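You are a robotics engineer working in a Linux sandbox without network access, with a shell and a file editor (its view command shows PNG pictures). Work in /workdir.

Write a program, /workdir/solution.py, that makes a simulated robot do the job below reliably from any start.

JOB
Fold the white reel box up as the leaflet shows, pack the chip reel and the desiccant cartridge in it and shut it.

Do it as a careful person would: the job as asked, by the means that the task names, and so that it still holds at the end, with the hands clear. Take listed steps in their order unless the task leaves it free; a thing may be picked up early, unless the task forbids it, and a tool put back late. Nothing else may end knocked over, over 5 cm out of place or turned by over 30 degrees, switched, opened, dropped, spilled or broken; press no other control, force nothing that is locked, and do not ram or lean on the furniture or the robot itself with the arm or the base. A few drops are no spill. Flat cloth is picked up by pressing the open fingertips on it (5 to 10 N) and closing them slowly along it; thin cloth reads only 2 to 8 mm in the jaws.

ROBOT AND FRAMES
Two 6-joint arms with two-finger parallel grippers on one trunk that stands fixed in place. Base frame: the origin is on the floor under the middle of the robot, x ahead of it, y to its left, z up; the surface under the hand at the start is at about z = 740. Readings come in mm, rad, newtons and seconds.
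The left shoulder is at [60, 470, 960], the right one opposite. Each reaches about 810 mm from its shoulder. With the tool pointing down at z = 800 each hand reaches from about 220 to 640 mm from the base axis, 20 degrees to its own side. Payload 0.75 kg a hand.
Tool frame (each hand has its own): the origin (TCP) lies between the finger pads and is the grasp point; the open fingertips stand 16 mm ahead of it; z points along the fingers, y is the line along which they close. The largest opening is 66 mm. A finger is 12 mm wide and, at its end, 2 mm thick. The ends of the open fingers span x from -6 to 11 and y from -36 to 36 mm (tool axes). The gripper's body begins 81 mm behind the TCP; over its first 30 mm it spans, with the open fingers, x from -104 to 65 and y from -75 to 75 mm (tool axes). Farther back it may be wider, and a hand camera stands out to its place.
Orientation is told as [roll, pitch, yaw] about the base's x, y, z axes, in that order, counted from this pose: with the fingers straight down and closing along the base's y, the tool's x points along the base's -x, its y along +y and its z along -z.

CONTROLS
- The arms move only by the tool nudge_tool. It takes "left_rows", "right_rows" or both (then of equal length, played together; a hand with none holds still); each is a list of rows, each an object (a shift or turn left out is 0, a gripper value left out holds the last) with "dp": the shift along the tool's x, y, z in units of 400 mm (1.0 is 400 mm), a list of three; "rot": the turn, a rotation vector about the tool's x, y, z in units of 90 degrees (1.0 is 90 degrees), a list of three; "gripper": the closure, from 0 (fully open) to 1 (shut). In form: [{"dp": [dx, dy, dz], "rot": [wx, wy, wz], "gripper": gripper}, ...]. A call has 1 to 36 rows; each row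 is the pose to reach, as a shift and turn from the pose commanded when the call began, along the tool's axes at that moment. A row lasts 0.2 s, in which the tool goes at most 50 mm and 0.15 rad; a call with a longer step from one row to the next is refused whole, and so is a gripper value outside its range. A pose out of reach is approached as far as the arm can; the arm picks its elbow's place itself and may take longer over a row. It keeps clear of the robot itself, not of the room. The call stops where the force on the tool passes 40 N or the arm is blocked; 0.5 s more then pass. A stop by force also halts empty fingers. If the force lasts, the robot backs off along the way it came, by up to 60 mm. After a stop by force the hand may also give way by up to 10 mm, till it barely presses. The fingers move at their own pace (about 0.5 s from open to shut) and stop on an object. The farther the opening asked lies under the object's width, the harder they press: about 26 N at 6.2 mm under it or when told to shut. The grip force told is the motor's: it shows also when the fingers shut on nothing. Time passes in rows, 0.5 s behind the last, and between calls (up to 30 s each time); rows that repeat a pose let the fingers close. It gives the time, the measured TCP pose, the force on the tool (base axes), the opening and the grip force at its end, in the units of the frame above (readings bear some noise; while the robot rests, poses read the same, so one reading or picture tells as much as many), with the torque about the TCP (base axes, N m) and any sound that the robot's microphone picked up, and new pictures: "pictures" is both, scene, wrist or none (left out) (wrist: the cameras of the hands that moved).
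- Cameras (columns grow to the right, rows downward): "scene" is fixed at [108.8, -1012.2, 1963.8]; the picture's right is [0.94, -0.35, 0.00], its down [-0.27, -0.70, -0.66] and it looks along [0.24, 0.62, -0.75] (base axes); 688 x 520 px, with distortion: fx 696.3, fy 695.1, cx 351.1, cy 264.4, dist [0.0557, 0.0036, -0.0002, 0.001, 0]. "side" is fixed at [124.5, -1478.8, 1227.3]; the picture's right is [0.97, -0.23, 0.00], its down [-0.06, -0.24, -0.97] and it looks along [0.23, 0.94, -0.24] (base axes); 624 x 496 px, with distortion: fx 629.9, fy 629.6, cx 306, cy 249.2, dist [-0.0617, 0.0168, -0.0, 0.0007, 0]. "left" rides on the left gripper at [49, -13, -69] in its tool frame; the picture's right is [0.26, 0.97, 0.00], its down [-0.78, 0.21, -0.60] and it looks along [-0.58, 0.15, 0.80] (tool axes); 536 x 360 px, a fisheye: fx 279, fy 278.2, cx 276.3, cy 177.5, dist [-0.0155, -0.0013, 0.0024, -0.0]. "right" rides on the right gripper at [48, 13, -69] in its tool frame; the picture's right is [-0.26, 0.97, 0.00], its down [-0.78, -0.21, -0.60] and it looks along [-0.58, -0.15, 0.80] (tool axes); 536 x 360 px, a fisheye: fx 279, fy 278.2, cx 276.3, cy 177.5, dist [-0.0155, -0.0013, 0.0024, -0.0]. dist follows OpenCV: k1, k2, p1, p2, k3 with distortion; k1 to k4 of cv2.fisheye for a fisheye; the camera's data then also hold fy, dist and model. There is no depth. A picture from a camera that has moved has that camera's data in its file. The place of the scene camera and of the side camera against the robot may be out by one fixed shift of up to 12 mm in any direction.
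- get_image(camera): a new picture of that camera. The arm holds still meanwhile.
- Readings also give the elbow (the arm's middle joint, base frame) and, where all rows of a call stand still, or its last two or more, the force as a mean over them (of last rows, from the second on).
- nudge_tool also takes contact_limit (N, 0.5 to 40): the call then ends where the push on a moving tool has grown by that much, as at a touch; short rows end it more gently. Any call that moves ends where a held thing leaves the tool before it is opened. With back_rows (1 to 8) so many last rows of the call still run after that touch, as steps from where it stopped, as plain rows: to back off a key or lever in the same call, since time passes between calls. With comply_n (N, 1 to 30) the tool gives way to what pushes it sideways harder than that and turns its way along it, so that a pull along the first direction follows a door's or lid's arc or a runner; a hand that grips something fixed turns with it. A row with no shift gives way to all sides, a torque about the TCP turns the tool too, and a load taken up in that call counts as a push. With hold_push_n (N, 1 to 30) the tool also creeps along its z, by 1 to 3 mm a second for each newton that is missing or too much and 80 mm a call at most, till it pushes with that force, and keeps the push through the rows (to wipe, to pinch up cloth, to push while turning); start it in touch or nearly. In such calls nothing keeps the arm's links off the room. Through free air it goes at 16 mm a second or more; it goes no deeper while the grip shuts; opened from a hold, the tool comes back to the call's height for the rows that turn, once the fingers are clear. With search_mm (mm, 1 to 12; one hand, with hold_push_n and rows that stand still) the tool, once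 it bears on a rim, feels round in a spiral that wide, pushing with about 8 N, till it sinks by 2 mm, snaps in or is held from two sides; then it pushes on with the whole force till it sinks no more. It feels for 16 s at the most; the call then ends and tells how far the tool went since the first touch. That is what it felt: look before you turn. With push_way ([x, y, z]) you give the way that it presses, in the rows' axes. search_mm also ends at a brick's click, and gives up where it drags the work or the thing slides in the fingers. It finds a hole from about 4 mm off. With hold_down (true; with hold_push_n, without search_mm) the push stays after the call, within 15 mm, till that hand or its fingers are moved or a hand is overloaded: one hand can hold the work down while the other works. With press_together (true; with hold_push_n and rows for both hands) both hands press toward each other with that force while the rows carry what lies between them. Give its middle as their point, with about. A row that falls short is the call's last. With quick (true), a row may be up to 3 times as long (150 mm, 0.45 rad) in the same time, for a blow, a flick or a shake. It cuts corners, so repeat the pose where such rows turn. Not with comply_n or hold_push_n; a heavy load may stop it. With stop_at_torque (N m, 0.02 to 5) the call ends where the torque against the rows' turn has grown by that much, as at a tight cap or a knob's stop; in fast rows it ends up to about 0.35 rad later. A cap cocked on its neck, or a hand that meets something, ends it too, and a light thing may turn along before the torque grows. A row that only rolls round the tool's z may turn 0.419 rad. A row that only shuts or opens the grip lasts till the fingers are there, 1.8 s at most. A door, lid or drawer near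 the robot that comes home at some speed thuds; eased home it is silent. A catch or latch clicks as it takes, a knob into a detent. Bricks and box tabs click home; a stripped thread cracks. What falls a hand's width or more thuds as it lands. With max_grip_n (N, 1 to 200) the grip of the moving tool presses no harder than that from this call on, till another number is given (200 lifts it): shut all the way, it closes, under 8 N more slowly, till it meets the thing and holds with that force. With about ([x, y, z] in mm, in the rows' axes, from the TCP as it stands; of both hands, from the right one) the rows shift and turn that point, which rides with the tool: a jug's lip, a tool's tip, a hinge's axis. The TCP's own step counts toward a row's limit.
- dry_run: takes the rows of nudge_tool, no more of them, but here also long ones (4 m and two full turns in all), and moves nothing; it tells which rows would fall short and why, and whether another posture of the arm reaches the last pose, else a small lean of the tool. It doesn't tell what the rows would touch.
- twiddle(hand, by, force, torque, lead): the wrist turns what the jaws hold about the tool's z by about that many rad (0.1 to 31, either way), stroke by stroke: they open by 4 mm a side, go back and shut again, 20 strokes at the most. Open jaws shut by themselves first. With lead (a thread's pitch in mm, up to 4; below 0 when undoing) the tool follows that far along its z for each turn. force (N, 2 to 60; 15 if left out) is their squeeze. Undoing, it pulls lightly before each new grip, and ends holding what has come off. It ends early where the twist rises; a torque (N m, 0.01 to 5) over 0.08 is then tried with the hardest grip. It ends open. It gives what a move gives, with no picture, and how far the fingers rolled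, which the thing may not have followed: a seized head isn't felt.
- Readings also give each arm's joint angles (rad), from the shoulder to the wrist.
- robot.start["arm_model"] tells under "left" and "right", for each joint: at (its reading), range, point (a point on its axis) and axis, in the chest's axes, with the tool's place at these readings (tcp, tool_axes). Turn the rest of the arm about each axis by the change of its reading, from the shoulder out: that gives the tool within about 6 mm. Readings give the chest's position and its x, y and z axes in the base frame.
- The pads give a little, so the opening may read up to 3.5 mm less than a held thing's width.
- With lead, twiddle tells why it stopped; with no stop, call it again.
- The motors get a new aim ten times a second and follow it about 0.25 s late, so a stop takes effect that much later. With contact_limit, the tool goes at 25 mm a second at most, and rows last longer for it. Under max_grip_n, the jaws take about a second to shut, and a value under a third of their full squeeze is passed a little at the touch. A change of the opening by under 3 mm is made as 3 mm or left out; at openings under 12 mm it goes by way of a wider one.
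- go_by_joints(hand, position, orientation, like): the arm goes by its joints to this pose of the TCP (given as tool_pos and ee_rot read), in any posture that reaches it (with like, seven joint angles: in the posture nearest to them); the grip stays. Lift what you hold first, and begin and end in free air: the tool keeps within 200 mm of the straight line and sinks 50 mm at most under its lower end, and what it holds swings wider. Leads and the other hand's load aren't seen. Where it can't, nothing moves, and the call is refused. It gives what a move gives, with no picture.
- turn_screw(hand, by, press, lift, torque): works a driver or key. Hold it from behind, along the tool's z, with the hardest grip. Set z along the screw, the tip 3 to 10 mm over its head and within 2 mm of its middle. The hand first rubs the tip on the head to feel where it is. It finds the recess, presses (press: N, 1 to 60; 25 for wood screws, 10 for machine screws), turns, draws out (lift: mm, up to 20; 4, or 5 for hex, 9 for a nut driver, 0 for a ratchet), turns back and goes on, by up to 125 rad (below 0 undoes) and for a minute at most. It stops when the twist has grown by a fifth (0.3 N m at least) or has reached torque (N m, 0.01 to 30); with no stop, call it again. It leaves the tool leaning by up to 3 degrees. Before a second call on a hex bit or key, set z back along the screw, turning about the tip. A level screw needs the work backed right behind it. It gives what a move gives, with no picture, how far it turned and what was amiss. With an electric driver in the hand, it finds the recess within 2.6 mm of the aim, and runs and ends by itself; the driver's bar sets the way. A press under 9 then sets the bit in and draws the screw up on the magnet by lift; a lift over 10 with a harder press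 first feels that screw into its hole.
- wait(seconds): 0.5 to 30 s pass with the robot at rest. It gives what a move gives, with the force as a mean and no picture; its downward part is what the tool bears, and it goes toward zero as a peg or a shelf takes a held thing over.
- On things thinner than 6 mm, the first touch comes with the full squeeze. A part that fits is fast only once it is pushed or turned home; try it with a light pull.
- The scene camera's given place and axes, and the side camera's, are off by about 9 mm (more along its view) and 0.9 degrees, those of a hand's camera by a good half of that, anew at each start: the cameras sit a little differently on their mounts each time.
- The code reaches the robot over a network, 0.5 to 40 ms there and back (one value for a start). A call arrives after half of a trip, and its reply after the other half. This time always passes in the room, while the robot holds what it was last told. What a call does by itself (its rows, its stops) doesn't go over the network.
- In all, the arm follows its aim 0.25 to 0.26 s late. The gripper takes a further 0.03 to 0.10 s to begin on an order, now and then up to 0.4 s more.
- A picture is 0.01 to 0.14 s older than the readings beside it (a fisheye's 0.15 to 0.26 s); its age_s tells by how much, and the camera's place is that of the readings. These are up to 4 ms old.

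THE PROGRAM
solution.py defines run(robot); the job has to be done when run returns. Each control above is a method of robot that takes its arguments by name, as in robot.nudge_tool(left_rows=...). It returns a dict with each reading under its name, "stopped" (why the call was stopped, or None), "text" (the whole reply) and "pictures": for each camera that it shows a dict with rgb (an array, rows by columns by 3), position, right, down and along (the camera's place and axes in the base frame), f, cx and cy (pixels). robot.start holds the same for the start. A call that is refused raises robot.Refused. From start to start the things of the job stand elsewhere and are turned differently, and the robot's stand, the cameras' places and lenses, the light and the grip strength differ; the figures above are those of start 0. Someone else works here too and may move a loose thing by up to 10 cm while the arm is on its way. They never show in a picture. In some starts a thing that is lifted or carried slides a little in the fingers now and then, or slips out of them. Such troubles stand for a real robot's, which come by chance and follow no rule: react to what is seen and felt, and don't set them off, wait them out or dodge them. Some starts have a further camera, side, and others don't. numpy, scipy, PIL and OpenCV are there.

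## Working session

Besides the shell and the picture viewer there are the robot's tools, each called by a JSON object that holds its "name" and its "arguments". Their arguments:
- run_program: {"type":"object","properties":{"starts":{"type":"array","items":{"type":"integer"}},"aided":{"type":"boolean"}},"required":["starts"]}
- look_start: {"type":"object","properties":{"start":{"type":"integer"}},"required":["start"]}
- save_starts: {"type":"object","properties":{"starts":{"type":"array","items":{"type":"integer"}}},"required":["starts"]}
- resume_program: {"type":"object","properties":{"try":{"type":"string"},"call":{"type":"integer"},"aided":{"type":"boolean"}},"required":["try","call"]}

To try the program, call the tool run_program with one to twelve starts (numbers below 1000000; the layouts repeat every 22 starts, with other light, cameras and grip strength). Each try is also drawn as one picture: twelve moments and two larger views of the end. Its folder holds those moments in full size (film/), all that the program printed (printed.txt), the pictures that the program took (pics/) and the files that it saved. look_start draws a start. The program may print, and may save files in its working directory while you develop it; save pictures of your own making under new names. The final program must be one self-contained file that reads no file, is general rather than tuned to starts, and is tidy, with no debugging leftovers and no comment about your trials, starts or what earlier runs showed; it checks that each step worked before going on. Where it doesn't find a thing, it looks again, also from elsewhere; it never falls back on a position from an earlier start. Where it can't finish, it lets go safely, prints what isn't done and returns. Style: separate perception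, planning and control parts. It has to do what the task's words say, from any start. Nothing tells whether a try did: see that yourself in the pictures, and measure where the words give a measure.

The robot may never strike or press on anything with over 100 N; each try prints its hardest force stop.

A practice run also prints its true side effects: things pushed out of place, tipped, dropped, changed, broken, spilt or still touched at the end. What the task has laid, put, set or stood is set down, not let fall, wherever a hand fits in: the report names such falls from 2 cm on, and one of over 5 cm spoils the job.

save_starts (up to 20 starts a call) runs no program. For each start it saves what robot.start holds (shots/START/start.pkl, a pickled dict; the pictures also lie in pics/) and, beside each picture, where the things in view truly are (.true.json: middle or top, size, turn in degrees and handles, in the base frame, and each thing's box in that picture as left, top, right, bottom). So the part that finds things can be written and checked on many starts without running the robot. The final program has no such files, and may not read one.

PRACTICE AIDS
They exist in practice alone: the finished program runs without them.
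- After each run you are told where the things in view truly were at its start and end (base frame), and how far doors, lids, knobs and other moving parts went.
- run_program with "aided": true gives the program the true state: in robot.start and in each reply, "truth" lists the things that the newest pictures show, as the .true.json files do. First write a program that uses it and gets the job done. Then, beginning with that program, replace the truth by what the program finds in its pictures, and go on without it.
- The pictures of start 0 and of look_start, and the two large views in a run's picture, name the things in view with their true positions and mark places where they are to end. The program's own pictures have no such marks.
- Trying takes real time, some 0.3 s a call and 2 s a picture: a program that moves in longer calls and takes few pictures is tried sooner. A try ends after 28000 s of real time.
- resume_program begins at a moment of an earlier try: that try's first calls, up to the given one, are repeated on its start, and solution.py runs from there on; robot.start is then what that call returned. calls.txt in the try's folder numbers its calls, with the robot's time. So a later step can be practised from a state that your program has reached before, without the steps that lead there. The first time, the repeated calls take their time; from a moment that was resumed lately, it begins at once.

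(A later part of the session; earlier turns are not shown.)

```bash
cd /workdir && cat dev/mk dev/shim.py dev/fake.py dev/lib.py dev/hook.py dev/pre.py dev/x1.py; ls; ls runs 2>/dev/null | tail -5
```

```text
#!/bin/bash
# usage: mk TRIAL [RUN MARK] : builds solution.py from src + shim + trial
cd /workdir; : > /tmp/state.py
if [ -n "$2" ]; then python3 -c "
import pickle,base64
m=pickle.load(open('runs/$2/marks.pkl','rb'))['$3']; print('STATE=%r'%base64.b64encode(pickle.dumps(m)).decode(),file=open('/tmp/state.py','w')); print('call',m['n'])"; fi
cat src/[a-y]_*.py dev/shim.py /tmp/state.py $(for f in $1; do echo dev/$f.py; done) > solution.py; python3 -m py_compile solution.py
import pickle, base64, traceback
np.set_printoptions(suppress=True, precision=1, linewidth=200)
class Count:
    def __init__(s,robot,n=0): s._r=robot; s.n=n; s.start=robot.start; s.Refused=robot.Refused; s.T={}; s.new=set(); s.note(robot.start)
    def note(s,r):
        s.new=set()
        for t in r.get('truth',[]): n=t['name'].replace('white reel box','').strip(); s.T[n]=t; s.new.add(n)
        return r
    def __getattr__(s,k):
        f=getattr(s._r,k)
        def call(**a):
            s.n+=1; r=f(**a); open('texts.txt','a').write('#%d %s %s\n%s\n'%(s.n,k,{x:len(v) if isinstance(v,list) else v for x,v in a.items()},r.get('text','')[:900])); return s.note(r)
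        return call
TN={'side+':'right side','side-':'left side','back ear+':'right back ear','back ear-':'left back ear','front ear+':'right front ear','front ear-':'left front ear','front':'front wall','top':'wall top','inner':'inner wall','back':'back wall','lid':'lid','wing+':'right lid wing','wing-':'left lid wing','flap':'lid flap'}
DEV=dict(marks={},shots=[],log=[])
def true_box():
    r=DEV['robot']; b=r.T['']; c=vec(*b['centre']); y=np.radians(b['yaw'])
    if 'lid' in r.new and 'back wall' in r.T:
        d=vec(*r.T['back wall' if abs(r.T['back wall']['now'])>2 else 'lid']['pivot'])-c; y2=np.arctan2(d[1],d[0])-np.pi/2
        if abs(wrap(y2-y))<0.012: y=y+wrap(y2-y)/2
    return Box(c[0],c[1],y,{k:r.T[v]['now'] for k,v in TN.items() if v in r.T})
def say(*names):
    r=DEV['robot']; b=r.T.get('')
    if b is None: return ''
    return '[%d %d y%d%s '%(*b['centre'][:2],b['yaw'],' TILT%s z%d'%(b['tilt'],b['centre'][2]) if b['tilt'] else '')+' '.join('%s=%s%s'%(n,r.T[TN[n]]['now'] if TN[n] in r.T else '','' if TN[n] in r.new else '?') for n in names)+']'
def mark(name,job):
    r=job.rig.robot; job.rig.robot=None; reading=job.rig.reading; job.rig.reading={k:v for k,v in reading.items() if k not in('pictures','text','truth')}
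    for m,_ in job.rig.mounts.values(): m.rgb=None
    DEV['marks'][name]=dict(n=r.n,T=dict(r.T),job=freeze(job)); job.rig.robot=r; job.rig.reading=reading
    pickle.dump(DEV['marks'],open('marks.pkl','wb')); print('MARK',name,r.n,'t',reading['clock'])
def freeze(o):
    if type(o).__name__ in globals() and hasattr(o,'__dict__') and type(o) is globals()[type(o).__name__]: return ('@obj',type(o).__name__,id(o),freeze(o.__dict__))
    if isinstance(o,dict): return {k:freeze(v) for k,v in o.items()}
    if isinstance(o,(list,tuple)): return type(o)(freeze(v) for v in o)
    return o.copy() if isinstance(o,np.ndarray) else o
def thaw(o,memo):
    if isinstance(o,tuple) and len(o)==4 and isinstance(o[0],str) and o[0]=='@obj':
        if o[2] not in memo: memo[o[2]]=object.__new__(globals()[o[1]]); memo[o[2]].__dict__.update(thaw(o[3],memo))
        return memo[o[2]]
    if isinstance(o,dict): return {k:thaw(v,memo) for k,v in o.items()}
    if isinstance(o,(list,tuple)): return type(o)(thaw(v,memo) for v in o)
    return o
_play0=Rig._play
def _play(s,commands,options):
    _play0(s,commands,options)
    for h in commands:
        a=s.arms[h]; DEV['log'].append(dict(h=h,cmd=a.command.copy(),q=a.q.copy(),rub=a.rub.copy(),meas=s.joints(h),force=a.aim.force,z=a.aim.point[2],F=s.reading[h+'_ft_force'],M=s.reading[h+'_moment'],n=s.robot.n))
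Rig._play=_play
_shot0=Rig.shot
def _shot(s,source,reading=None):
    sh=_shot0(s,source,reading); r=s.robot; cam=dict(sh.camera.__dict__); cam['rgb']=cv2.imencode('.png',cam['rgb'])[1]
    tb=true_box() if '' in r.T else None
    DEV['shots'].append(dict(n=r.n,source=source,cam=cam,q=sh.q,x=s.estimate.x.copy(),P=s.estimate.P.copy(),T={k:v for k,v in r.T.items()},new=set(r.new),true=tb and (tb.origin,tb.yaw,tb.angles))); return sh
Rig.shot=_shot
def run(robot):
    st=pickle.loads(base64.b64decode(STATE)) if 'STATE' in globals() else None
    r=DEV['robot']=Count(robot,st['n'] if st else 0); job=None
    if st:
        r.T={**st['T'],**r.T}; job=thaw(st['job'],{}); job.rig.robot=r; job.rig.reading=robot.start
    try: trial(r,job)
    except Exception: print(' < '.join('%s:%d'%(f.name,f.lineno) for f in traceback.extract_tb(__import__('sys').exc_info()[2])[:0:-1] if f.name[0]!='_'),traceback.format_exc().splitlines()[-1][:200])
    pickle.dump((DEV['shots'],DEV['log']),open('rec.pkl','wb'))
# a stand-in robot without physics: checks that a trial runs and plans
import sys,pickle,json,types,os,time,numpy as np
src=open('/workdir/solution.py').read(); m=types.ModuleType('sol'); sys.modules['sol']=m; G=m.__dict__; exec(compile(src,'solution.py','exec'),G)
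from scipy.spatial.transform import Rotation
os.chdir('/tmp')
class Fake:
    Refused=RuntimeError
    def __init__(s,k):
        s.start=pickle.load(open(f'/workdir/shots/{k}/start.pkl','rb')); T={}
        for c in s.start['pictures']:
            for t in json.load(open(f'/workdir/shots/{k}/pics/000_{c}.true.json'))['things']: T[t['name']]=t
        s.start['truth']=list(T.values()); s.start['text']=''
        if 'STATE' in G:
            st=pickle.loads(G['base64'].b64decode(G['STATE'])); s.start.update(G['thaw'](st['job'],{}).rig.reading); s.start['truth']=[]
        s.r=dict(s.start); s.cmd={h:s.pose(h) for h in('left','right')}
    def pose(s,h): return np.array(s.r[h+'_tool_pos']),Rotation.from_euler('xyz',s.r[h+'_ee_rot']).as_matrix()@G['HAND_DOWN']
    def set(s,h,p,R):
        s.cmd[h]=p,R; a=G['DEV'].get('arms',{}).get(h)
        if a is not None: P=G['Posture'](h,a.q); p,R=P.p,P.R
        s.r[h+'_tool_pos']=p; s.r[h+'_ee_rot']=Rotation.from_matrix(R@G['HAND_DOWN']).as_euler('xyz')
    def go_by_joints(s,hand,position,orientation,like=None): s.set(hand,np.array(position),Rotation.from_euler('xyz',orientation).as_matrix()@G['HAND_DOWN']); return dict(s.r)
    def nudge_tool(s,**k):
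        for h in('left','right'):
            if h+'_rows' in k:
                r=k[h+'_rows'][-1]; p,R=s.cmd[h]; s.set(h,p+R@r['dp']*400,R@Rotation.from_rotvec(np.array(r['rot'])*np.pi/2).as_matrix()); n=len(k[h+'_rows'])
                for r in k[h+'_rows']:
                    if 'gripper' in r: s.r[h+'_gripper_width']=66*(1-r['gripper'])
        s.r['clock']=round(s.r['clock']+.2*n+.5,1); return dict(s.r)
    def get_image(s,camera): return dict(s.r)
    def wait(s,seconds): return dict(s.r)
i0=G['Rig']._play
def play(s,c,o): G['DEV']['arms']=s.arms; i0(s,c,o)
G['Rig']._play=play; G['Rig'].move=G['_move0']
G['Estimate'].update=lambda s,*a,**k:G['Fit'](np.zeros(99,int),np.ones(99,bool))
G['Rig'].shot=lambda s,*a,**k:None
G['truth_sync']=lambda *a,**k:None; G['say']=lambda *a:' '.join(a); G['DEV']['fake']=True
t=time.time(); G['run'](Fake(int(sys.argv[1]))); print('cpu %.0f s'%(time.time()-t))
import pickle,json,time,sys,glob,os
for f in sorted(glob.glob('/workdir/src/[a-y]_*.py')): exec(compile(open(f).read(),f,'exec'))
np.set_printoptions(precision=1,suppress=True,linewidth=200)
def load_start(s):
    d=pickle.load(open(f'/workdir/shots/{s}/start.pkl','rb')); T={}
    for c in d['pictures']:
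        for t in json.load(open(f'/workdir/shots/{s}/pics/000_{c}.true.json'))['things']: T[t['name']]=t
    return d,T
def overlay(est,shot,scale=1.5,x=None):
    cam,_=est.camera(shot,x); e=Edges(est.box(x),cam); off,found,cov=e.measure(cam,shot.tones,3); im=cv2.resize(cam.rgb[...,::-1],None,fx=scale,fy=scale)
    for p,o,f,c in zip(e.uv,off,found,cov): cv2.circle(im,tuple(int(v) for v in (p+.5)*scale),1+int(scale>1.6),(128,128,128) if c else (0,200,0) if f and abs(o)<1.5 else (0,0,255) if f else (255,0,255),-1)
    return im
def sheet(ims,cols,name='a'):
    H=max(i.shape[0] for i in ims); W=max(i.shape[1] for i in ims); S=np.zeros((H*-(-len(ims)//cols),W*cols,3),np.uint8)
    for k,i in enumerate(ims): S[k//cols*H:k//cols*H+i.shape[0],k%cols*W:k%cols*W+i.shape[1]]=i
    cv2.imwrite(f'/workdir/v/{name}.png',S)
def load_rec(run):
    S,L=pickle.load(open(f'/workdir/runs/{run}/rec.pkl','rb')); out=[]
    for s in S:
        cam=object.__new__(Camera); cam.__dict__.update(s['cam']); cam.rgb=cv2.imdecode(s['cam']['rgb'],1)
        est=Estimate(); est.x,est.P=s['x'].copy(),s['P'].copy(); s['est']=est; s['shot']=Shot(s['source'],cam,s['q']); out.append(s)
    return out
WATCH=[]; OUT=[]
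def flush():
    if OUT: print('   '+' | '.join(OUT)); OUT.clear()
def truth_sync(job,look=True):
    if look: job.rig.shot('scene')
    b=true_box(); job.estimate.expect_place(*b.origin[:2],b.yaw,1,.008); truth_angles(job)
def upgrade(job):
    job.planner=Planner(job.estimate,job.things); job.rig.clicks=getattr(job.rig,'clicks',0)
    for a in job.rig.arms.values(): a.bias=getattr(a,'bias',np.zeros(6)); a.adrift=getattr(a,'adrift',False)
    truth_things(job)
_move0=Rig.move
def _move(s,hand,*aims,**o):
    try: _move0(s,hand,*aims,**o)
    finally:
        if WATCH and hand==WATCH[0]:
            T=s.robot.T; R=s.estimate.box().R; t=T['']['tilt']
            OUT.append('(%.0f,%.0f,%.0f)'%tuple(-s.lag(hand)@R)+'/'.join('%.0f'%T[TN[n]]['now'] if TN[n] in s.robot.new else '?' for n in WATCH[1:])+(' t%d'%t if t else '')+(' g%.0f'%s.width(hand) if 3<s.width(hand)<64 else ''))
Rig.move=_move
_note0=Count.note
def _note(s,r):
    import re
    t=r.get('text','') if hasattr(r,'get') else ''
    for m in re.findall(r'[^.\n]*(?:click|thud|crack|short|held thing)[^.;\n]*',t): OUT.append('<'+m.strip()[-90:]+'>')
    return _note0(s,r)
Count.note=_note
_plan0=Planner.plan
def _plan(s,*a,**k):
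    p=_plan0(s,*a,**k); OUT.append('%.2f %s %s'%(p.ease,p.hand,p.way and ' '.join('%s%s'%(k[0],v) for k,v in p.way.path.keywords.items() if k not in('pinned','top','share','final')))); WATCH[:]=[p.hand]+DEV.get('watch',[]); return p
Planner.plan=_plan
_end0=Worker.end
def _end(s,hand): WATCH.clear(); _end0(s,hand)
Worker.end=_end
def _locate(s,hand):
    s.rig.shot(hand); e=s.box; truth_sync(s,False); d=e.local(s.box.origin)
    if np.abs(d).max()>2.5: OUT.append('pinshift %.0f,%.0f'%(d[0],d[1]))
Worker.locate=_locate
def do(job,skill,*args,watch=None):
    names=watch or [a for a in args if isinstance(a,str)]; DEV['watch']=names
    try: getattr(job,skill)(*args)
    finally: WATCH.clear(); truth_sync(job); print(skill,say(*names),'n%d'%DEV['robot'].n); flush()

_wait0=Rig.wait
def _wait(s,t):
    _wait0(s,t)
    if WATCH: OUT.append('w'+'/'.join('%.0f'%s.robot.T[TN[n]]['now'] if TN[n] in s.robot.new else '?' for n in WATCH[1:]))
Rig.wait=_wait
def truth_things(job):
    T=DEV['robot'].T
    if 'chip reel' in T:
        t=T['chip reel']; job.things['reel']=Block(vec(*t['centre'][:2],833),turn(EZ,t['yaw']),vec(92,35,95))
    t=T.get('box leaflet',dict(centre=[779,118,873],yaw=-95)); job.things['leaflet']=Block(vec(*t['centre']),turn(EZ,t['yaw']+90)@turn(EY,-54),vec(166,212,5))
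def truth_angles(job,spread=1.):
    b=true_box()
    for k,v in b.angles.items():
        if TN[k] in DEV['robot'].new: job.estimate.expect_angle(k,v,spread if v else .1)
def setup(robot):
    job=Worker(robot); b=true_box(); job.estimate.expect_place(*b.origin[:2],b.yaw,1,.005); truth_things(job)
    for h in HANDS: job.rig.synchronise(h,20); job.rig.shot(h)
    for h in HANDS: job.go(h,job.rest_aim(h))
    for h,sg in(('left',1),('right',-1)):
        for u,v,z,az,lean,roll in((0,sg*60,150,-sg*50,10,sg*50),(-70,sg*80,80,-sg*90,15,0),(40,sg*80,70,-sg*60,35,90*sg),(-40,sg*40,70,-sg*60,30,-60*sg)):
            try: job.go(h,Aim(job.box.at(u,v,z),attitude(az,lean,roll),hold=1))
            except Failure as e: print(h,e); continue
            f=job.look(h); print(h[0],f and '%.2f'%f.share(),end=' ')
        job.go(h,job.rest_aim(h))
    print('est',job.estimate.x[28:30],np.degrees(job.estimate.x[30:31]),say()); mark('cal',job); return job
def drag(job,site,N,mu,pace):
    rig=job.rig; ease,paths=job.planner.drag(job.box,site,N); b0=job.box
    presses={h:press_path(p[0].point,p[0].R,N,p[0].gap) for h,p in paths.items()}
    for h in HANDS: job.go(h,presses[h][0][0])
    rig.move_both({h:[presses[h][1][0],presses[h][1][1].but(force=-5*EZ,hold=1)] for h in HANDS})
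    L=max(np.linalg.norm(p[1].point-p[0].point) for p in paths.values()); P={}
    for h,p in paths.items():
        dz=(rig.actual(h).point-p[0].point)[2]*EZ; d=unit(p[1].point-p[0].point)
        P[h]=[p[0].shifted(dz,force=p[0].force+mu*N*d)]+[b.shifted(dz,force=b.force+mu*N*unit(b.point-a.point),pace=pace*np.linalg.norm(b.point-a.point)/L+1e-3) for a,b in zip(p,p[1:])]
    try: rig.move_both(P)
    except Stopped as e: print('STOP',e)
    o=[(h[0],(-rig.lag(h)).round(0),rig.reading[h+'_ft_force']) for h in HANDS]; a={h:rig.actual(h).point for h in HANDS}
    job.lift_off(*HANDS,height=70); truth_sync(job); b=job.box
    print('e%.1f'%ease,N,mu,pace,'want',site[:2],np.degrees(site[2]).round(),say(),*('%s moved %.0f slip %.0f'%(h[0],np.linalg.norm(a[h]-p[0].point),np.linalg.norm((b.at(*b0.local(p[0].point))-a[h])[:2])) for h,p in paths.items()),*o)
def trial(robot,job):
    upgrade(job); truth_sync(job); rig=job.rig; job.withdraw()
    for site,N,mu,pace in (((420,-20,5),16,.5,8),((413,61,-21),16,.5,8),((420,-20,5),16,.5,20),((413,61,-21),22,.4,20),((440,-60,10),12,.8,4),((400,-60,-10),22,.4,8)):
        drag(job,vec(*site[:2],np.radians(site[2])),N,mu,pace)
__pycache__
dev
pics
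runs
shots
solution.py
src
start0
v
078_start17
079_start17
080_start17
081_start17
082_start17
```

```bash
cd /workdir && cat src/e_plan2.py; sed -n 86,104p src/e_plan3.py
```

```text
# ======================================================================================================
# Planning: the paths of the folds. A path is a list of stages, each a list of aims; it starts in free air.
# ======================================================================================================

NO_FORCE = np.zeros(3)


@dataclass
class Crease:
    """A place on the crease of a panel whose parent lies on the table."""
    hinge: np.ndarray
    out: np.ndarray
    length: float

    @classmethod
    def of(cls, box, name, along):
        _, point, out, outline = PANELS[name]
        point = vec(*point) + along * vec(*out)[::-1] ** 2
        return cls(box.at(*point, CARD / 2), box.way(*out), ((outline - point) @ out).max())

    def at(self, radius, degrees, behind=0.):
        """A point in the plane of the panel when it is folded so far, or some way behind that plane."""
        return self.hinge + self.radial(degrees) * radius - self.normal(degrees) * behind

    def radial(self, degrees):
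        c, s = polar(1, degrees)
        return self.out * c + EZ * s

    def normal(self, degrees):
        return self.radial(degrees + 90)

    def angle(self, point, behind=0.):
        """How far the panel is folded when a point lies some way behind it."""
        x, z = (point - self.hinge) @ self.out, (point - self.hinge)[2]
        return np.degrees(np.arctan2(z, x) % (2 * np.pi) + np.arcsin(min(behind / np.hypot(x, z), 1)))

    def hand(self, finger, lean, swing):
        """A pad facing the panel's edge, leaning under it and swung along it; also the finger's lower corner."""
        R = turn(np.cross(EZ, self.out), lean) @ turn(self.out, swing) @ hand_axes(-EZ, finger * self.out)
        corner = -1 if R[2, 0] > 0 else 1
        toe = np.degrees(np.arcsin(corner * R[:, 0] @ self.out)) + 5
        return turn(EZ, toe * np.sign(np.cross(self.out, corner * R[:, 0])[2])) @ R, fingertip(finger, corner=corner)


def crease_moment(degrees, rest=0.):
    """About what it takes to hold a long crease at an angle, in N mm."""
    return np.interp(degrees, (18, 60, 125, 165), (140, 200, 310, 520)) * np.clip((degrees - rest) / (18 + rest / 2), 0, 1)


def roll_path(box, name, along, finger, swing, lean=12., top=34., push=6.5):
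    """Lift the blank by the edge of a side, so that it bends at the crease of the opposite, pinned one."""
    crease = Crease.of(box, name, along)
    axis = Crease(crease.hinge - 2 * SIDE_U * crease.out, crease.out, 2 * SIDE_U + crease.length)
    edge = Aim(crease.at(crease.length, 0) - CARD / 2 * EZ, *crease.hand(finger, lean, swing), force=-push * crease.out, pace=4)
    beside = edge.shifted(5 * crease.out, force=NO_FORCE)

    def lifted(degrees, pace):
        force = axis.normal(degrees) * min(1, .4 + degrees / 30) - axis.radial(degrees) * (push + min(degrees / 10, 2))
        return edge.but(point=axis.at(axis.length - degrees / 14, degrees, CARD / 2), force=force, pace=pace)

    hover = beside.shifted(30 * EZ, pace=30)
    return [[hover], [beside.shifted(6 * EZ, pace=30), beside.but(force=-3 * EZ)], [edge],
            [lifted(1, 1.5), lifted(3, 3), *(lifted(a, 8) for a in np.linspace(8, top, 5))],
            [*(lifted(a, 14).but(force=-3 * crease.out) for a in np.linspace(top, 2, 5)[1:]), beside.shifted(8 * (crease.out + EZ), pace=8), hover]]


def wall_grip(box, name, along, finger, swing):
    crease = Crease.of(box, name, along)
    R = turn(crease.out, swing) @ hand_axes(-EZ, finger * crease.out)
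    return Aim(crease.at(crease.length - 15, 90) - 3.2 * crease.out * (name == 'front'), R, vec(TIP_X, 0, 2), 40, pace=20)


def tilt_path(box, name, along, finger, swing, pinned, top, share):
    """Take an upright wall and tip the box about the crease of a pinned panel; the hand turns by a share of that."""
    crease, (axis, centre) = Crease.of(box, name, along), box.hinges[pinned]
    grip = wall_grip(box, name, along, finger, swing)
    knee = crease.hinge if share == 1 else box.at(0, (WALL_V + LID_V) / 2, CARD / 2)

    def tipped(degrees):
        held = turn(axis, -degrees * share)
        return grip.but(point=centre + turn(axis, -degrees) @ (knee - centre) + held @ (grip.point - knee),
                        R=held @ grip.R, gap=0, pace=16)

    up = [tipped(a) for a in np.linspace(0, top, 5)]
    return [[grip.shifted(50 * EZ, gap=OPEN)], [grip, up[0].but(hold=3)], up[1:],
            [*up[-2::-1], grip.but(hold=2), grip.shifted(50 * EZ, gap=OPEN)]]


def fold_path(box, name, along, finger, swing, final, lean=12.):
    """Put a pad under the raised edge of a panel, and push the panel up and over."""
    crease, rest = Crease.of(box, name, along), max(box.angles[name], 7.)
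    (R, tip), slope, radius = crease.hand(finger, lean, swing), 85.5 - lean, crease.length - 11

    def pushed(degrees):
        moment = crease_moment(degrees, rest)
        if degrees >= slope:
            return Aim(crease.at(radius, degrees, 2), R, tip, force=crease.normal(degrees) * moment / radius, pace=7)
        edge, down = crease.at(crease.length, degrees, CARD / 2), -crease.radial(slope)
        point = edge + down * min(np.interp(degrees, (10, 45), (9, 12)), (edge[2] - TABLE - 1) / -down[2])
        preload = 4 * np.cos(np.radians(degrees)) * crease.radial(degrees)
        return Aim(point, R, tip, force=crease.normal(degrees) * moment / crease.length - preload, pace=6)

    first = pushed(rest).but(pace=4)
    beside = first.shifted(10 * crease.out, force=NO_FORCE)
    hover = beside.shifted(EZ * (crease.at(crease.length, rest)[2] + 25 - beside.point[2]), pace=30)
    marks = [rest, *(a for a in (95, 135) if rest + 10 < a < final - 10), final]
    strokes = [[pushed(a) for a in np.linspace(low, high, 2 + int((high - low) / 14))[1:]] for low, high in zip(marks, marks[1:])]
    back = [pushed(a).but(force=NO_FORCE, pace=14) for a in np.linspace(final, np.clip(final - 80, 65, 75), 5)[1:]]
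    return [[hover], [beside.shifted(6 * EZ, pace=30), beside, first], *strokes, [*back, back[-1].shifted(50 * EZ, pace=25)]]


def ear_path(box, name, heading, lean, finger, final):
    """Take an ear loosely between the fingers and twist it in. Twisting ahead of it, and sliding toward its crease,
    holds the side out, so that the ear's lower edge stays off the card."""
    side, (_, v), (_, out), outline = PANELS[name]
    along, u = box.R @ attitude(heading, lean)[:, 2], np.sign(outline[0][0]) * (SIDE_U + 46)

    def forked(degrees, lead, wall=86., gap=5 + lean / 4.5, pace=9):
        radius = np.interp(degrees, (45, 100, 135), (38, 29, 36))
        normal = box.folded({side: wall, name: degrees + lead}).frames[name][0][:, 2]
        point = box.folded({side: wall, name: degrees}).at(u, v + out * radius, CARD / 2, name)
        return Aim(point, hand_axes(along, finger * normal), vec(TIP_X, 0, 2), gap, pace=pace)

    rest = min(box.angles[name], 80)
    astride = forked(rest, 0, box.angles[side], 30, 20)
    arc = [forked(a, np.interp(a, (35, 80), (22, 6))) for a in np.linspace(rest + 3, final, 10)]
    back = [forked(a, 0, 89, pace=14) for a in np.linspace(final, 80, 4)[1:]]
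    return [[astride.shifted(40 * EZ)], [astride, forked(rest, 0).but(hold=2), *arc[:6]], arc[6:],
            [*back, back[-1].but(gap=30, hold=1), back[-1].shifted(40 * EZ, gap=30, pace=20)]]


def front_shape(box, wall, bend):
    """The front with its wall at an angle and its two upper creases bent by so much on average."""
    inner = np.interp(bend, (0, 15, 55, 90), (0, 12, 42, 88))
    return box.folded({'front': wall, 'top': 2 * bend - inner, 'inner': inner})


def curl_path(box, finger, swing, lean=12.):
    """Put a pad under the raised edge of the front, and raise it till the wall stands and its top bends."""
    out, edge = box.way(0, -1), box.at(0, -221, 0, 'inner')
    R, tip = Crease.of(box, 'front', 0).hand(finger, lean, swing)
    first = Aim(edge - min(edge[2] - TABLE - 3, 10) * EZ, R, tip, pace=5)
    beside = first.shifted(10 * out)

    def raised(wall, bend, under, force):
        return Aim(front_shape(box, wall, bend).at(0, -221, 1, 'inner') - under * EZ, R, tip, force=-force * out, pace=6)

    def curled(wall, bend, force):
        shape = front_shape(box, wall, bend)
        return Aim(shape.at(0, -207, 0, 'inner'), R, tip, force=force * shape.frames['inner'][0][:, 2], pace=7)

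    curl = [first.but(force=-3 * out), raised(20, 4, 10, 3), raised(33, 7, 11, 3), raised(46, 8, 12, 2.5),
            curled(66, 9, 2), curled(88, 10, 2.4), curled(91, 25, 4), curled(91, 45, 5)]
    back = [aim.but(force=NO_FORCE, pace=15) for aim in curl[-2:2:-1]]
    return [[beside.shifted(35 * EZ, pace=30)], [beside.but(pace=15), *curl], [*back, back[-1].shifted(60 * EZ, pace=25)]]


def tuck_path(box, finger, swing, lean=25.):
    """Push the inner wall over the ears, pinch the double wall low down so that the tabs scrape over the floor,
    then stroke the inner wall down with one finger till they drop into their slots."""
    inward, across = box.way(0, 1), box.way(1, 0)

    def pushed(wall, top, inner, radius, force, degrees=lean, pinch=True):
        shape = box.folded({'front': wall, 'top': top, 'inner': inner})
        point, normal = shape.at(0, -169.2 - radius, -1, 'inner'), shape.frames['inner'][0][:, 2]
        gap = (box.local(point)[1] + WALL_V + 4) / np.cos(np.radians(degrees)) - force * (normal @ -inward) / 4 if pinch else 40
        R = turn(across, degrees) @ turn(inward, swing) @ hand_axes(-EZ, finger * inward)
        return Aim(point, R, fingertip(finger, gap), gap, force * (normal[2] * EZ if pinch else normal), 6)

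    rest = [box.angles[name] for name in ('front', 'top', 'inner')]
    beside = pushed(rest[0] - 12, *rest[1:], 26, 0, pinch=False).but(pace=20)
    over = [pushed(*shape, pinch=False) for shape in ((*rest, 26, 1), (72, 42, 6, 26, 2.5), (86, 55, 10, 26, 5), (88, 82, 16, 26, 7))]
    pinch = [pushed(*shape) for shape in ((88, 86, 28, 27, 8), (88, 88, 42, 28, 9), (88, 90, 54, 30, 9, 20), (88, 90, 62, 32, 9, 14))]
    R = turn(inward, swing) @ hand_axes(-EZ, finger * inward)

    def astride(gap, height, **more):
        return Aim(box.at(0, -WALL_V - CARD / 2 + max(gap, 9.5) / 2, height), R, fingertip(), gap, pace=6, **more)

    def stroked(gap, height, out, down, hold):
        return Aim(box.at(0, -INNER_FACE, height), R, fingertip(finger, gap), gap, -out * inward - down * EZ, 6, hold)

    return [[beside.shifted(40 * EZ, pace=30)], [beside, *over, *pinch, astride(34, 24), astride(34, 7, hold=2), astride(22, 7, hold=2)],
            [astride(0, 7, hold=4)], [stroked(9, 10, 7, 0, 1), stroked(15, 10, 7, 0, 4), stroked(15, 8, 7, 4, 2), stroked(15, 6, 8, 7, 2)],
            [astride(30, 9, hold=3), astride(30, 90).but(pace=20)]]


def raise_path(box, along, finger, swing):
    """Lift the lid by its flap, which leaves a gap under it; from there push it up with shut jaws till the back wall stands."""
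    def hand(lean):
        closing = box.way(0, *polar(1, -lean))
        return turn(closing, swing) @ hand_axes(np.cross(closing, box.way(1, 0)), finger * closing)

    def held(back, gap=0, pull=2, hold=0):
        flap = box.angles['flap'] - back / 3
        shape = box.folded({'back': back, 'lid': back / 12, 'flap': flap})
        return Aim(shape.at(along, FLAP_V + 30, CARD / 2, 'flap'), hand(90 - flap - back), vec(TIP_X, 0, 2), gap,
                   pull * shape.frames['back'][0][:, 1], 20, hold)

    def lifted(back, lid, force=1., pace=14):
        shape, lean = box.folded({'back': back, 'lid': lid}), np.interp(back + lid, (5, 20, 124), (48, 60, 62))
        point = shape.at(along, FLAP_V, 0, 'lid') - box.way(0, *polar(28, max(back + lid, 111 - lean)))
        point[2] = max(point[2], TABLE + 3)
        return Aim(point, hand(lean), gap=0, force=force * shape.frames['lid'][0][:, 2], pace=pace)

    astride, let_go, under = held(0, 30, 0), held(8, 34, 0, 2), lifted(4, 0, 0, 8)
    arc = [lifted(*step) for step in ((8, 1), (16, 3), (30, 6), (48, 9), (68, 11), (88, 13), (90, 24))]
    down = [lifted(*step, 0, 20) for step in ((80, 16), (55, 10), (28, 6))]
    return [[astride.shifted(-45 * astride.R[:, 2])], [astride, held(0, 0, 0, 3), held(8), held(22), held(35), held(48, hold=10)],
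            [held(35), held(22), held(8, 0, 0), let_go, let_go.shifted(-45 * let_go.R[:, 2])],
            [under.shifted(box.way(0, 60, 50), pace=20), under.shifted(box.way(0, 35, 3), pace=20), under, *arc],
            [*down, down[-1].shifted(box.way(0, 70, 45), pace=25)]]


def shut_path(box, finger, swing):
    """Push the lid over close to its hinge, till it is ajar and the other finger stands behind the back wall."""
    def pushed(back, lid, radius, force):
        shape = box.folded({'back': back, 'lid': lid})
        closing = box.way(0, *polar(1, np.interp(back + lid, (50, 110, 120, 162), (105, 116, 124, 154))))
        R = turn(closing, swing) @ hand_axes(np.cross(box.way(1, 0), closing), finger * closing)
        return Aim(shape.at(0, LID_V + radius, -1, 'lid'), R, fingertip(finger), force=force * shape.frames['lid'][0][:, 2], pace=9)

    back, lid = box.angles['back'], box.angles['lid']
    behind = pushed(back, lid, 165, 0).shifted(box.way(0, 70, 20), pace=25)
    arc = [pushed(*step) for step in ((back, lid, 165, 0), (65, lid + 2, 130, 1), (88, lid + 6, 80, 2), (90, 34, 56, 2.5),
                                      (90, 48, 56, 2.5), (90, 60, 57, 2.5), (90, 72, 61, 2))]
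    down = arc[-1].shifted(box.way(0, -2, -13), force=box.way(0, -1, -6), pace=3, hold=1)
    return [[behind], arc, [down], [arc[-1].free().shifted(box.way(0, 15, 50))]]


def flap_path(box, lean):
    """Keep the box from sliding while the lid comes over; push the flap in and draw it down behind the front wall; press the lid home."""
    def at(v, z, lean=lean, push=0, down=0, pace=20, hold=0):
        return Aim(box.at(0, v, z), box.R @ attitude(90, lean), fingertip(corner=-1), 50, box.way(0, push, -down), pace, hold)

    def pushed(flap):
        point = box.local(box.folded({'back': back, 'lid': lid, 'flap': flap}).at(0, FLAP_V + 31, 0, 'flap'))
        return at(*point[1:], push=(flap - rest) / 7, pace=3)

    (back, lid), rest = (box.angles['back'], box.angles['lid']) if box.angles['lid'] > 60 else (90, 72), box.angles['flap']
    first, home = pushed(rest), at(-75, WALL + 2).but(tip=fingertip(corner=1), force=-6 * EZ, pace=5, hold=2)
    return [[at(-140, 60, 42)], [at(-123, 36, 42), at(-WALL_V - 3, 36, 42, pace=4, hold=1)], [at(-155, 38, 42), at(-165, 95).but(gap=OPEN, hold=2)],
            [first.shifted(box.way(0, -14, 2), pace=15), first, *map(pushed, np.linspace(rest, 100, 5)[1:])],
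            [at(-96, 57, push=6.5, down=2, pace=3, hold=1)],
            [at(-104, 58, push=2, down=2, pace=2), at(-125, 63, pace=8), at(-165, 95).but(gap=OPEN, hold=2)],
            [at(-150, 125), home.free().shifted(65 * EZ), home.shifted(35 * EZ, force=-2 * EZ, pace=15), home], [home.free().shifted(50 * EZ, pace=10)]]


def carry_path(box, name, along, finger, swing, site):
    """Take an upright wall and slide the box to another site."""
    grips = [wall_grip(box.placed(*between), name, along, finger, swing) for between in np.linspace(box.site, site, 7)]
    return [[grips[0].shifted(50 * EZ, gap=OPEN)], [grips[0], grips[0].but(gap=0, hold=3)],
            [*(grip.shifted(2 * EZ, gap=0, pace=16) for grip in grips), grips[-1].but(gap=0, hold=1)],
            [grips[-1].but(hold=2), grips[-1].shifted(50 * EZ, gap=OPEN)]]


def pressing_tip(R, gap):
    """The point of the hand that presses on the table, and the opening: both fingertips if they are level, else the lower one."""
    level = abs(R[..., 2, 1]) < .05
    tip = fingertip() + np.where(level[..., None], -np.sign(R[..., 2, :1]) * TIP_HALF_WIDTH * EX, -np.sign(R[..., 2, 1:2]) * (OPEN + 3) / 2 * EY)
    return tip, np.where(level, gap, OPEN)


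def press_aim(point, R, force, gap):
    """A single fingertip presses more lightly."""
    tip, gap = pressing_tip(R, gap)
    return Aim(point, R, tip, float(gap), force * (min(1, 7 / -force[2]) if tip[1] else 1), 4)


def pin_path(box, spot, R, force, gap):
    press = press_aim(box.at(*spot, CARD), R, box.way(*force), gap)
    return [[press.free().shifted(35 * EZ)], [press.free().shifted(6 * EZ), press.but(force=-5 * EZ, hold=1)], [press]]


def drag_path(track, R):
    ahead = np.gradient(track, axis=0)
    return [press_aim(point, R, 5 * way / max(np.linalg.norm(way), 4) - 12 * EZ, 20) for point, way in zip(track, ahead)]


def take_reel_path(site, slant, finger):
    """Grip the standing reel by its rim, some degrees from the top, and lift it out of its holder."""
    normal = about_z(site[2]) @ EY
    outward = turn(normal, slant) @ EZ
    grip = Aim(vec(*site[:2], REEL_HEIGHT) + (REEL_RADIUS - BITE) * outward, hand_axes(-outward, finger * normal), pace=15)
    return [[grip.shifted(75 * outward, pace=30)], [grip, grip.but(gap=0, hold=4)],
            [grip.shifted(12 * EZ, gap=0, pace=6), grip.shifted(75 * EZ, gap=0)]]


def lay_reel_path(box, heading, finger):
    """From over a corner, stand the reel's far edge on the floor, and let its near edge down on the lower finger."""
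    ahead = box.way(*polar(1, heading))

    def hand(lean):
        along = np.sin(np.radians(lean)) * ahead - np.cos(np.radians(lean)) * EZ
        return hand_axes(along, -finger * (EZ + ahead))

    def lowered(foot, slope, lean, gap, depth=BITE, pace=10):
        run, rise = polar(2 * REEL_RADIUS, slope)
        return Aim(box.at(0, 2, CARD + rise) + (foot - run) * ahead, hand(lean), fingertip(finger, gap) - depth * EZ, gap, pace=pace)

    standing = lowered(76, 40, 50, REEL_WIDTH).but(gap=0)
    arc = [lowered(*step) for step in ((77, 37, 50, 26), (79, 33, 48, 34), (81, 29, 45, 44), (83, 25, 41, 55), (86, 21, 36, OPEN), (89, 14, 30, OPEN))]
    last = lowered(89, 6, 24, OPEN, 0, 3).shifted(-5 * ahead, hold=1)
    return [[standing.shifted(95 * EZ - 12 * ahead, pace=30)], [standing.shifted(25 * EZ - 4 * ahead, pace=15), standing.but(pace=5, hold=1)],
            arc, [last], [last.shifted(30 * EZ, pace=10), last.shifted(90 * EZ, pace=30)]]


def cartridge_grip(centre, R, finger, lean):
    """The jaws across the width of the desiccant cartridge."""
    return Aim(centre - 2 * EZ, turn(R[:, 1], lean) @ hand_axes(-EZ, finger * R[:, 1]), fingertip() - 2 * EZ, pace=15)


def take_cartridge_path(site, finger, lean):
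    grip = cartridge_grip(vec(*site[:2], TABLE + CARTRIDGE[2]), about_z(site[2]), finger, lean)
    return [[grip.shifted(70 * EZ, pace=30)], [grip, grip.but(gap=0, hold=4)], [grip.shifted(10 * EZ, gap=0, pace=6), grip.shifted(70 * EZ, gap=0)]]


def put_cartridge_path(place, R, finger, lean):
    grip = cartridge_grip(place + CARTRIDGE[2] * EZ, R, finger, lean).but(gap=0)
    return [[grip.shifted(90 * EZ, pace=30)], [grip.shifted(12 * EZ), grip.but(force=-2 * EZ, pace=4, hold=1)],
            [grip.but(gap=OPEN, hold=3), grip.shifted(90 * EZ, gap=OPEN, pace=20, hold=1)]]


def lay_cartridge_path(box, heading, finger, lean):
    return put_cartridge_path(box.at(0, 0, CARD + REEL_WIDTH), box.R @ turn(EZ, heading), finger, lean)

    return Step(ways, (PANELS[name][0],), pin_force=(0, 0, -10))


def front_step(path, brace):
    ways = [Way(partial(path, finger=finger, swing=swing), -abs(swing) / 100, [(u, v) for v in (40, 10) for u in (0, -40, 40)])
            for finger, swing in product(FINGER_CHOICES, SWINGS)]
    return Step(ways, ('front', 'front ear+', 'front ear-'), pin_force=(0, brace, -15))


def raise_step():
    ways = [Way(partial(raise_path, along=along, finger=finger, swing=swing), -abs(swing) / 150, [(along, v) for v in (-40, -65)])
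            for along, finger, swing in product((-40, 0, 40), FINGER_CHOICES, SWINGS)]
    return Step(ways, ('back',), LID_HOME, (0, 0, -9), sweep=lambda box: lid_blocks(box, (25, 5), (55, 10), (90, 0), (90, 26)))


def lay_step(name, hand):
    if name == 'reel':
        ways = [Way(partial(lay_reel_path, heading=heading, finger=finger)) for heading, finger in product((45, 135), FINGER_CHOICES)]
    else:
```

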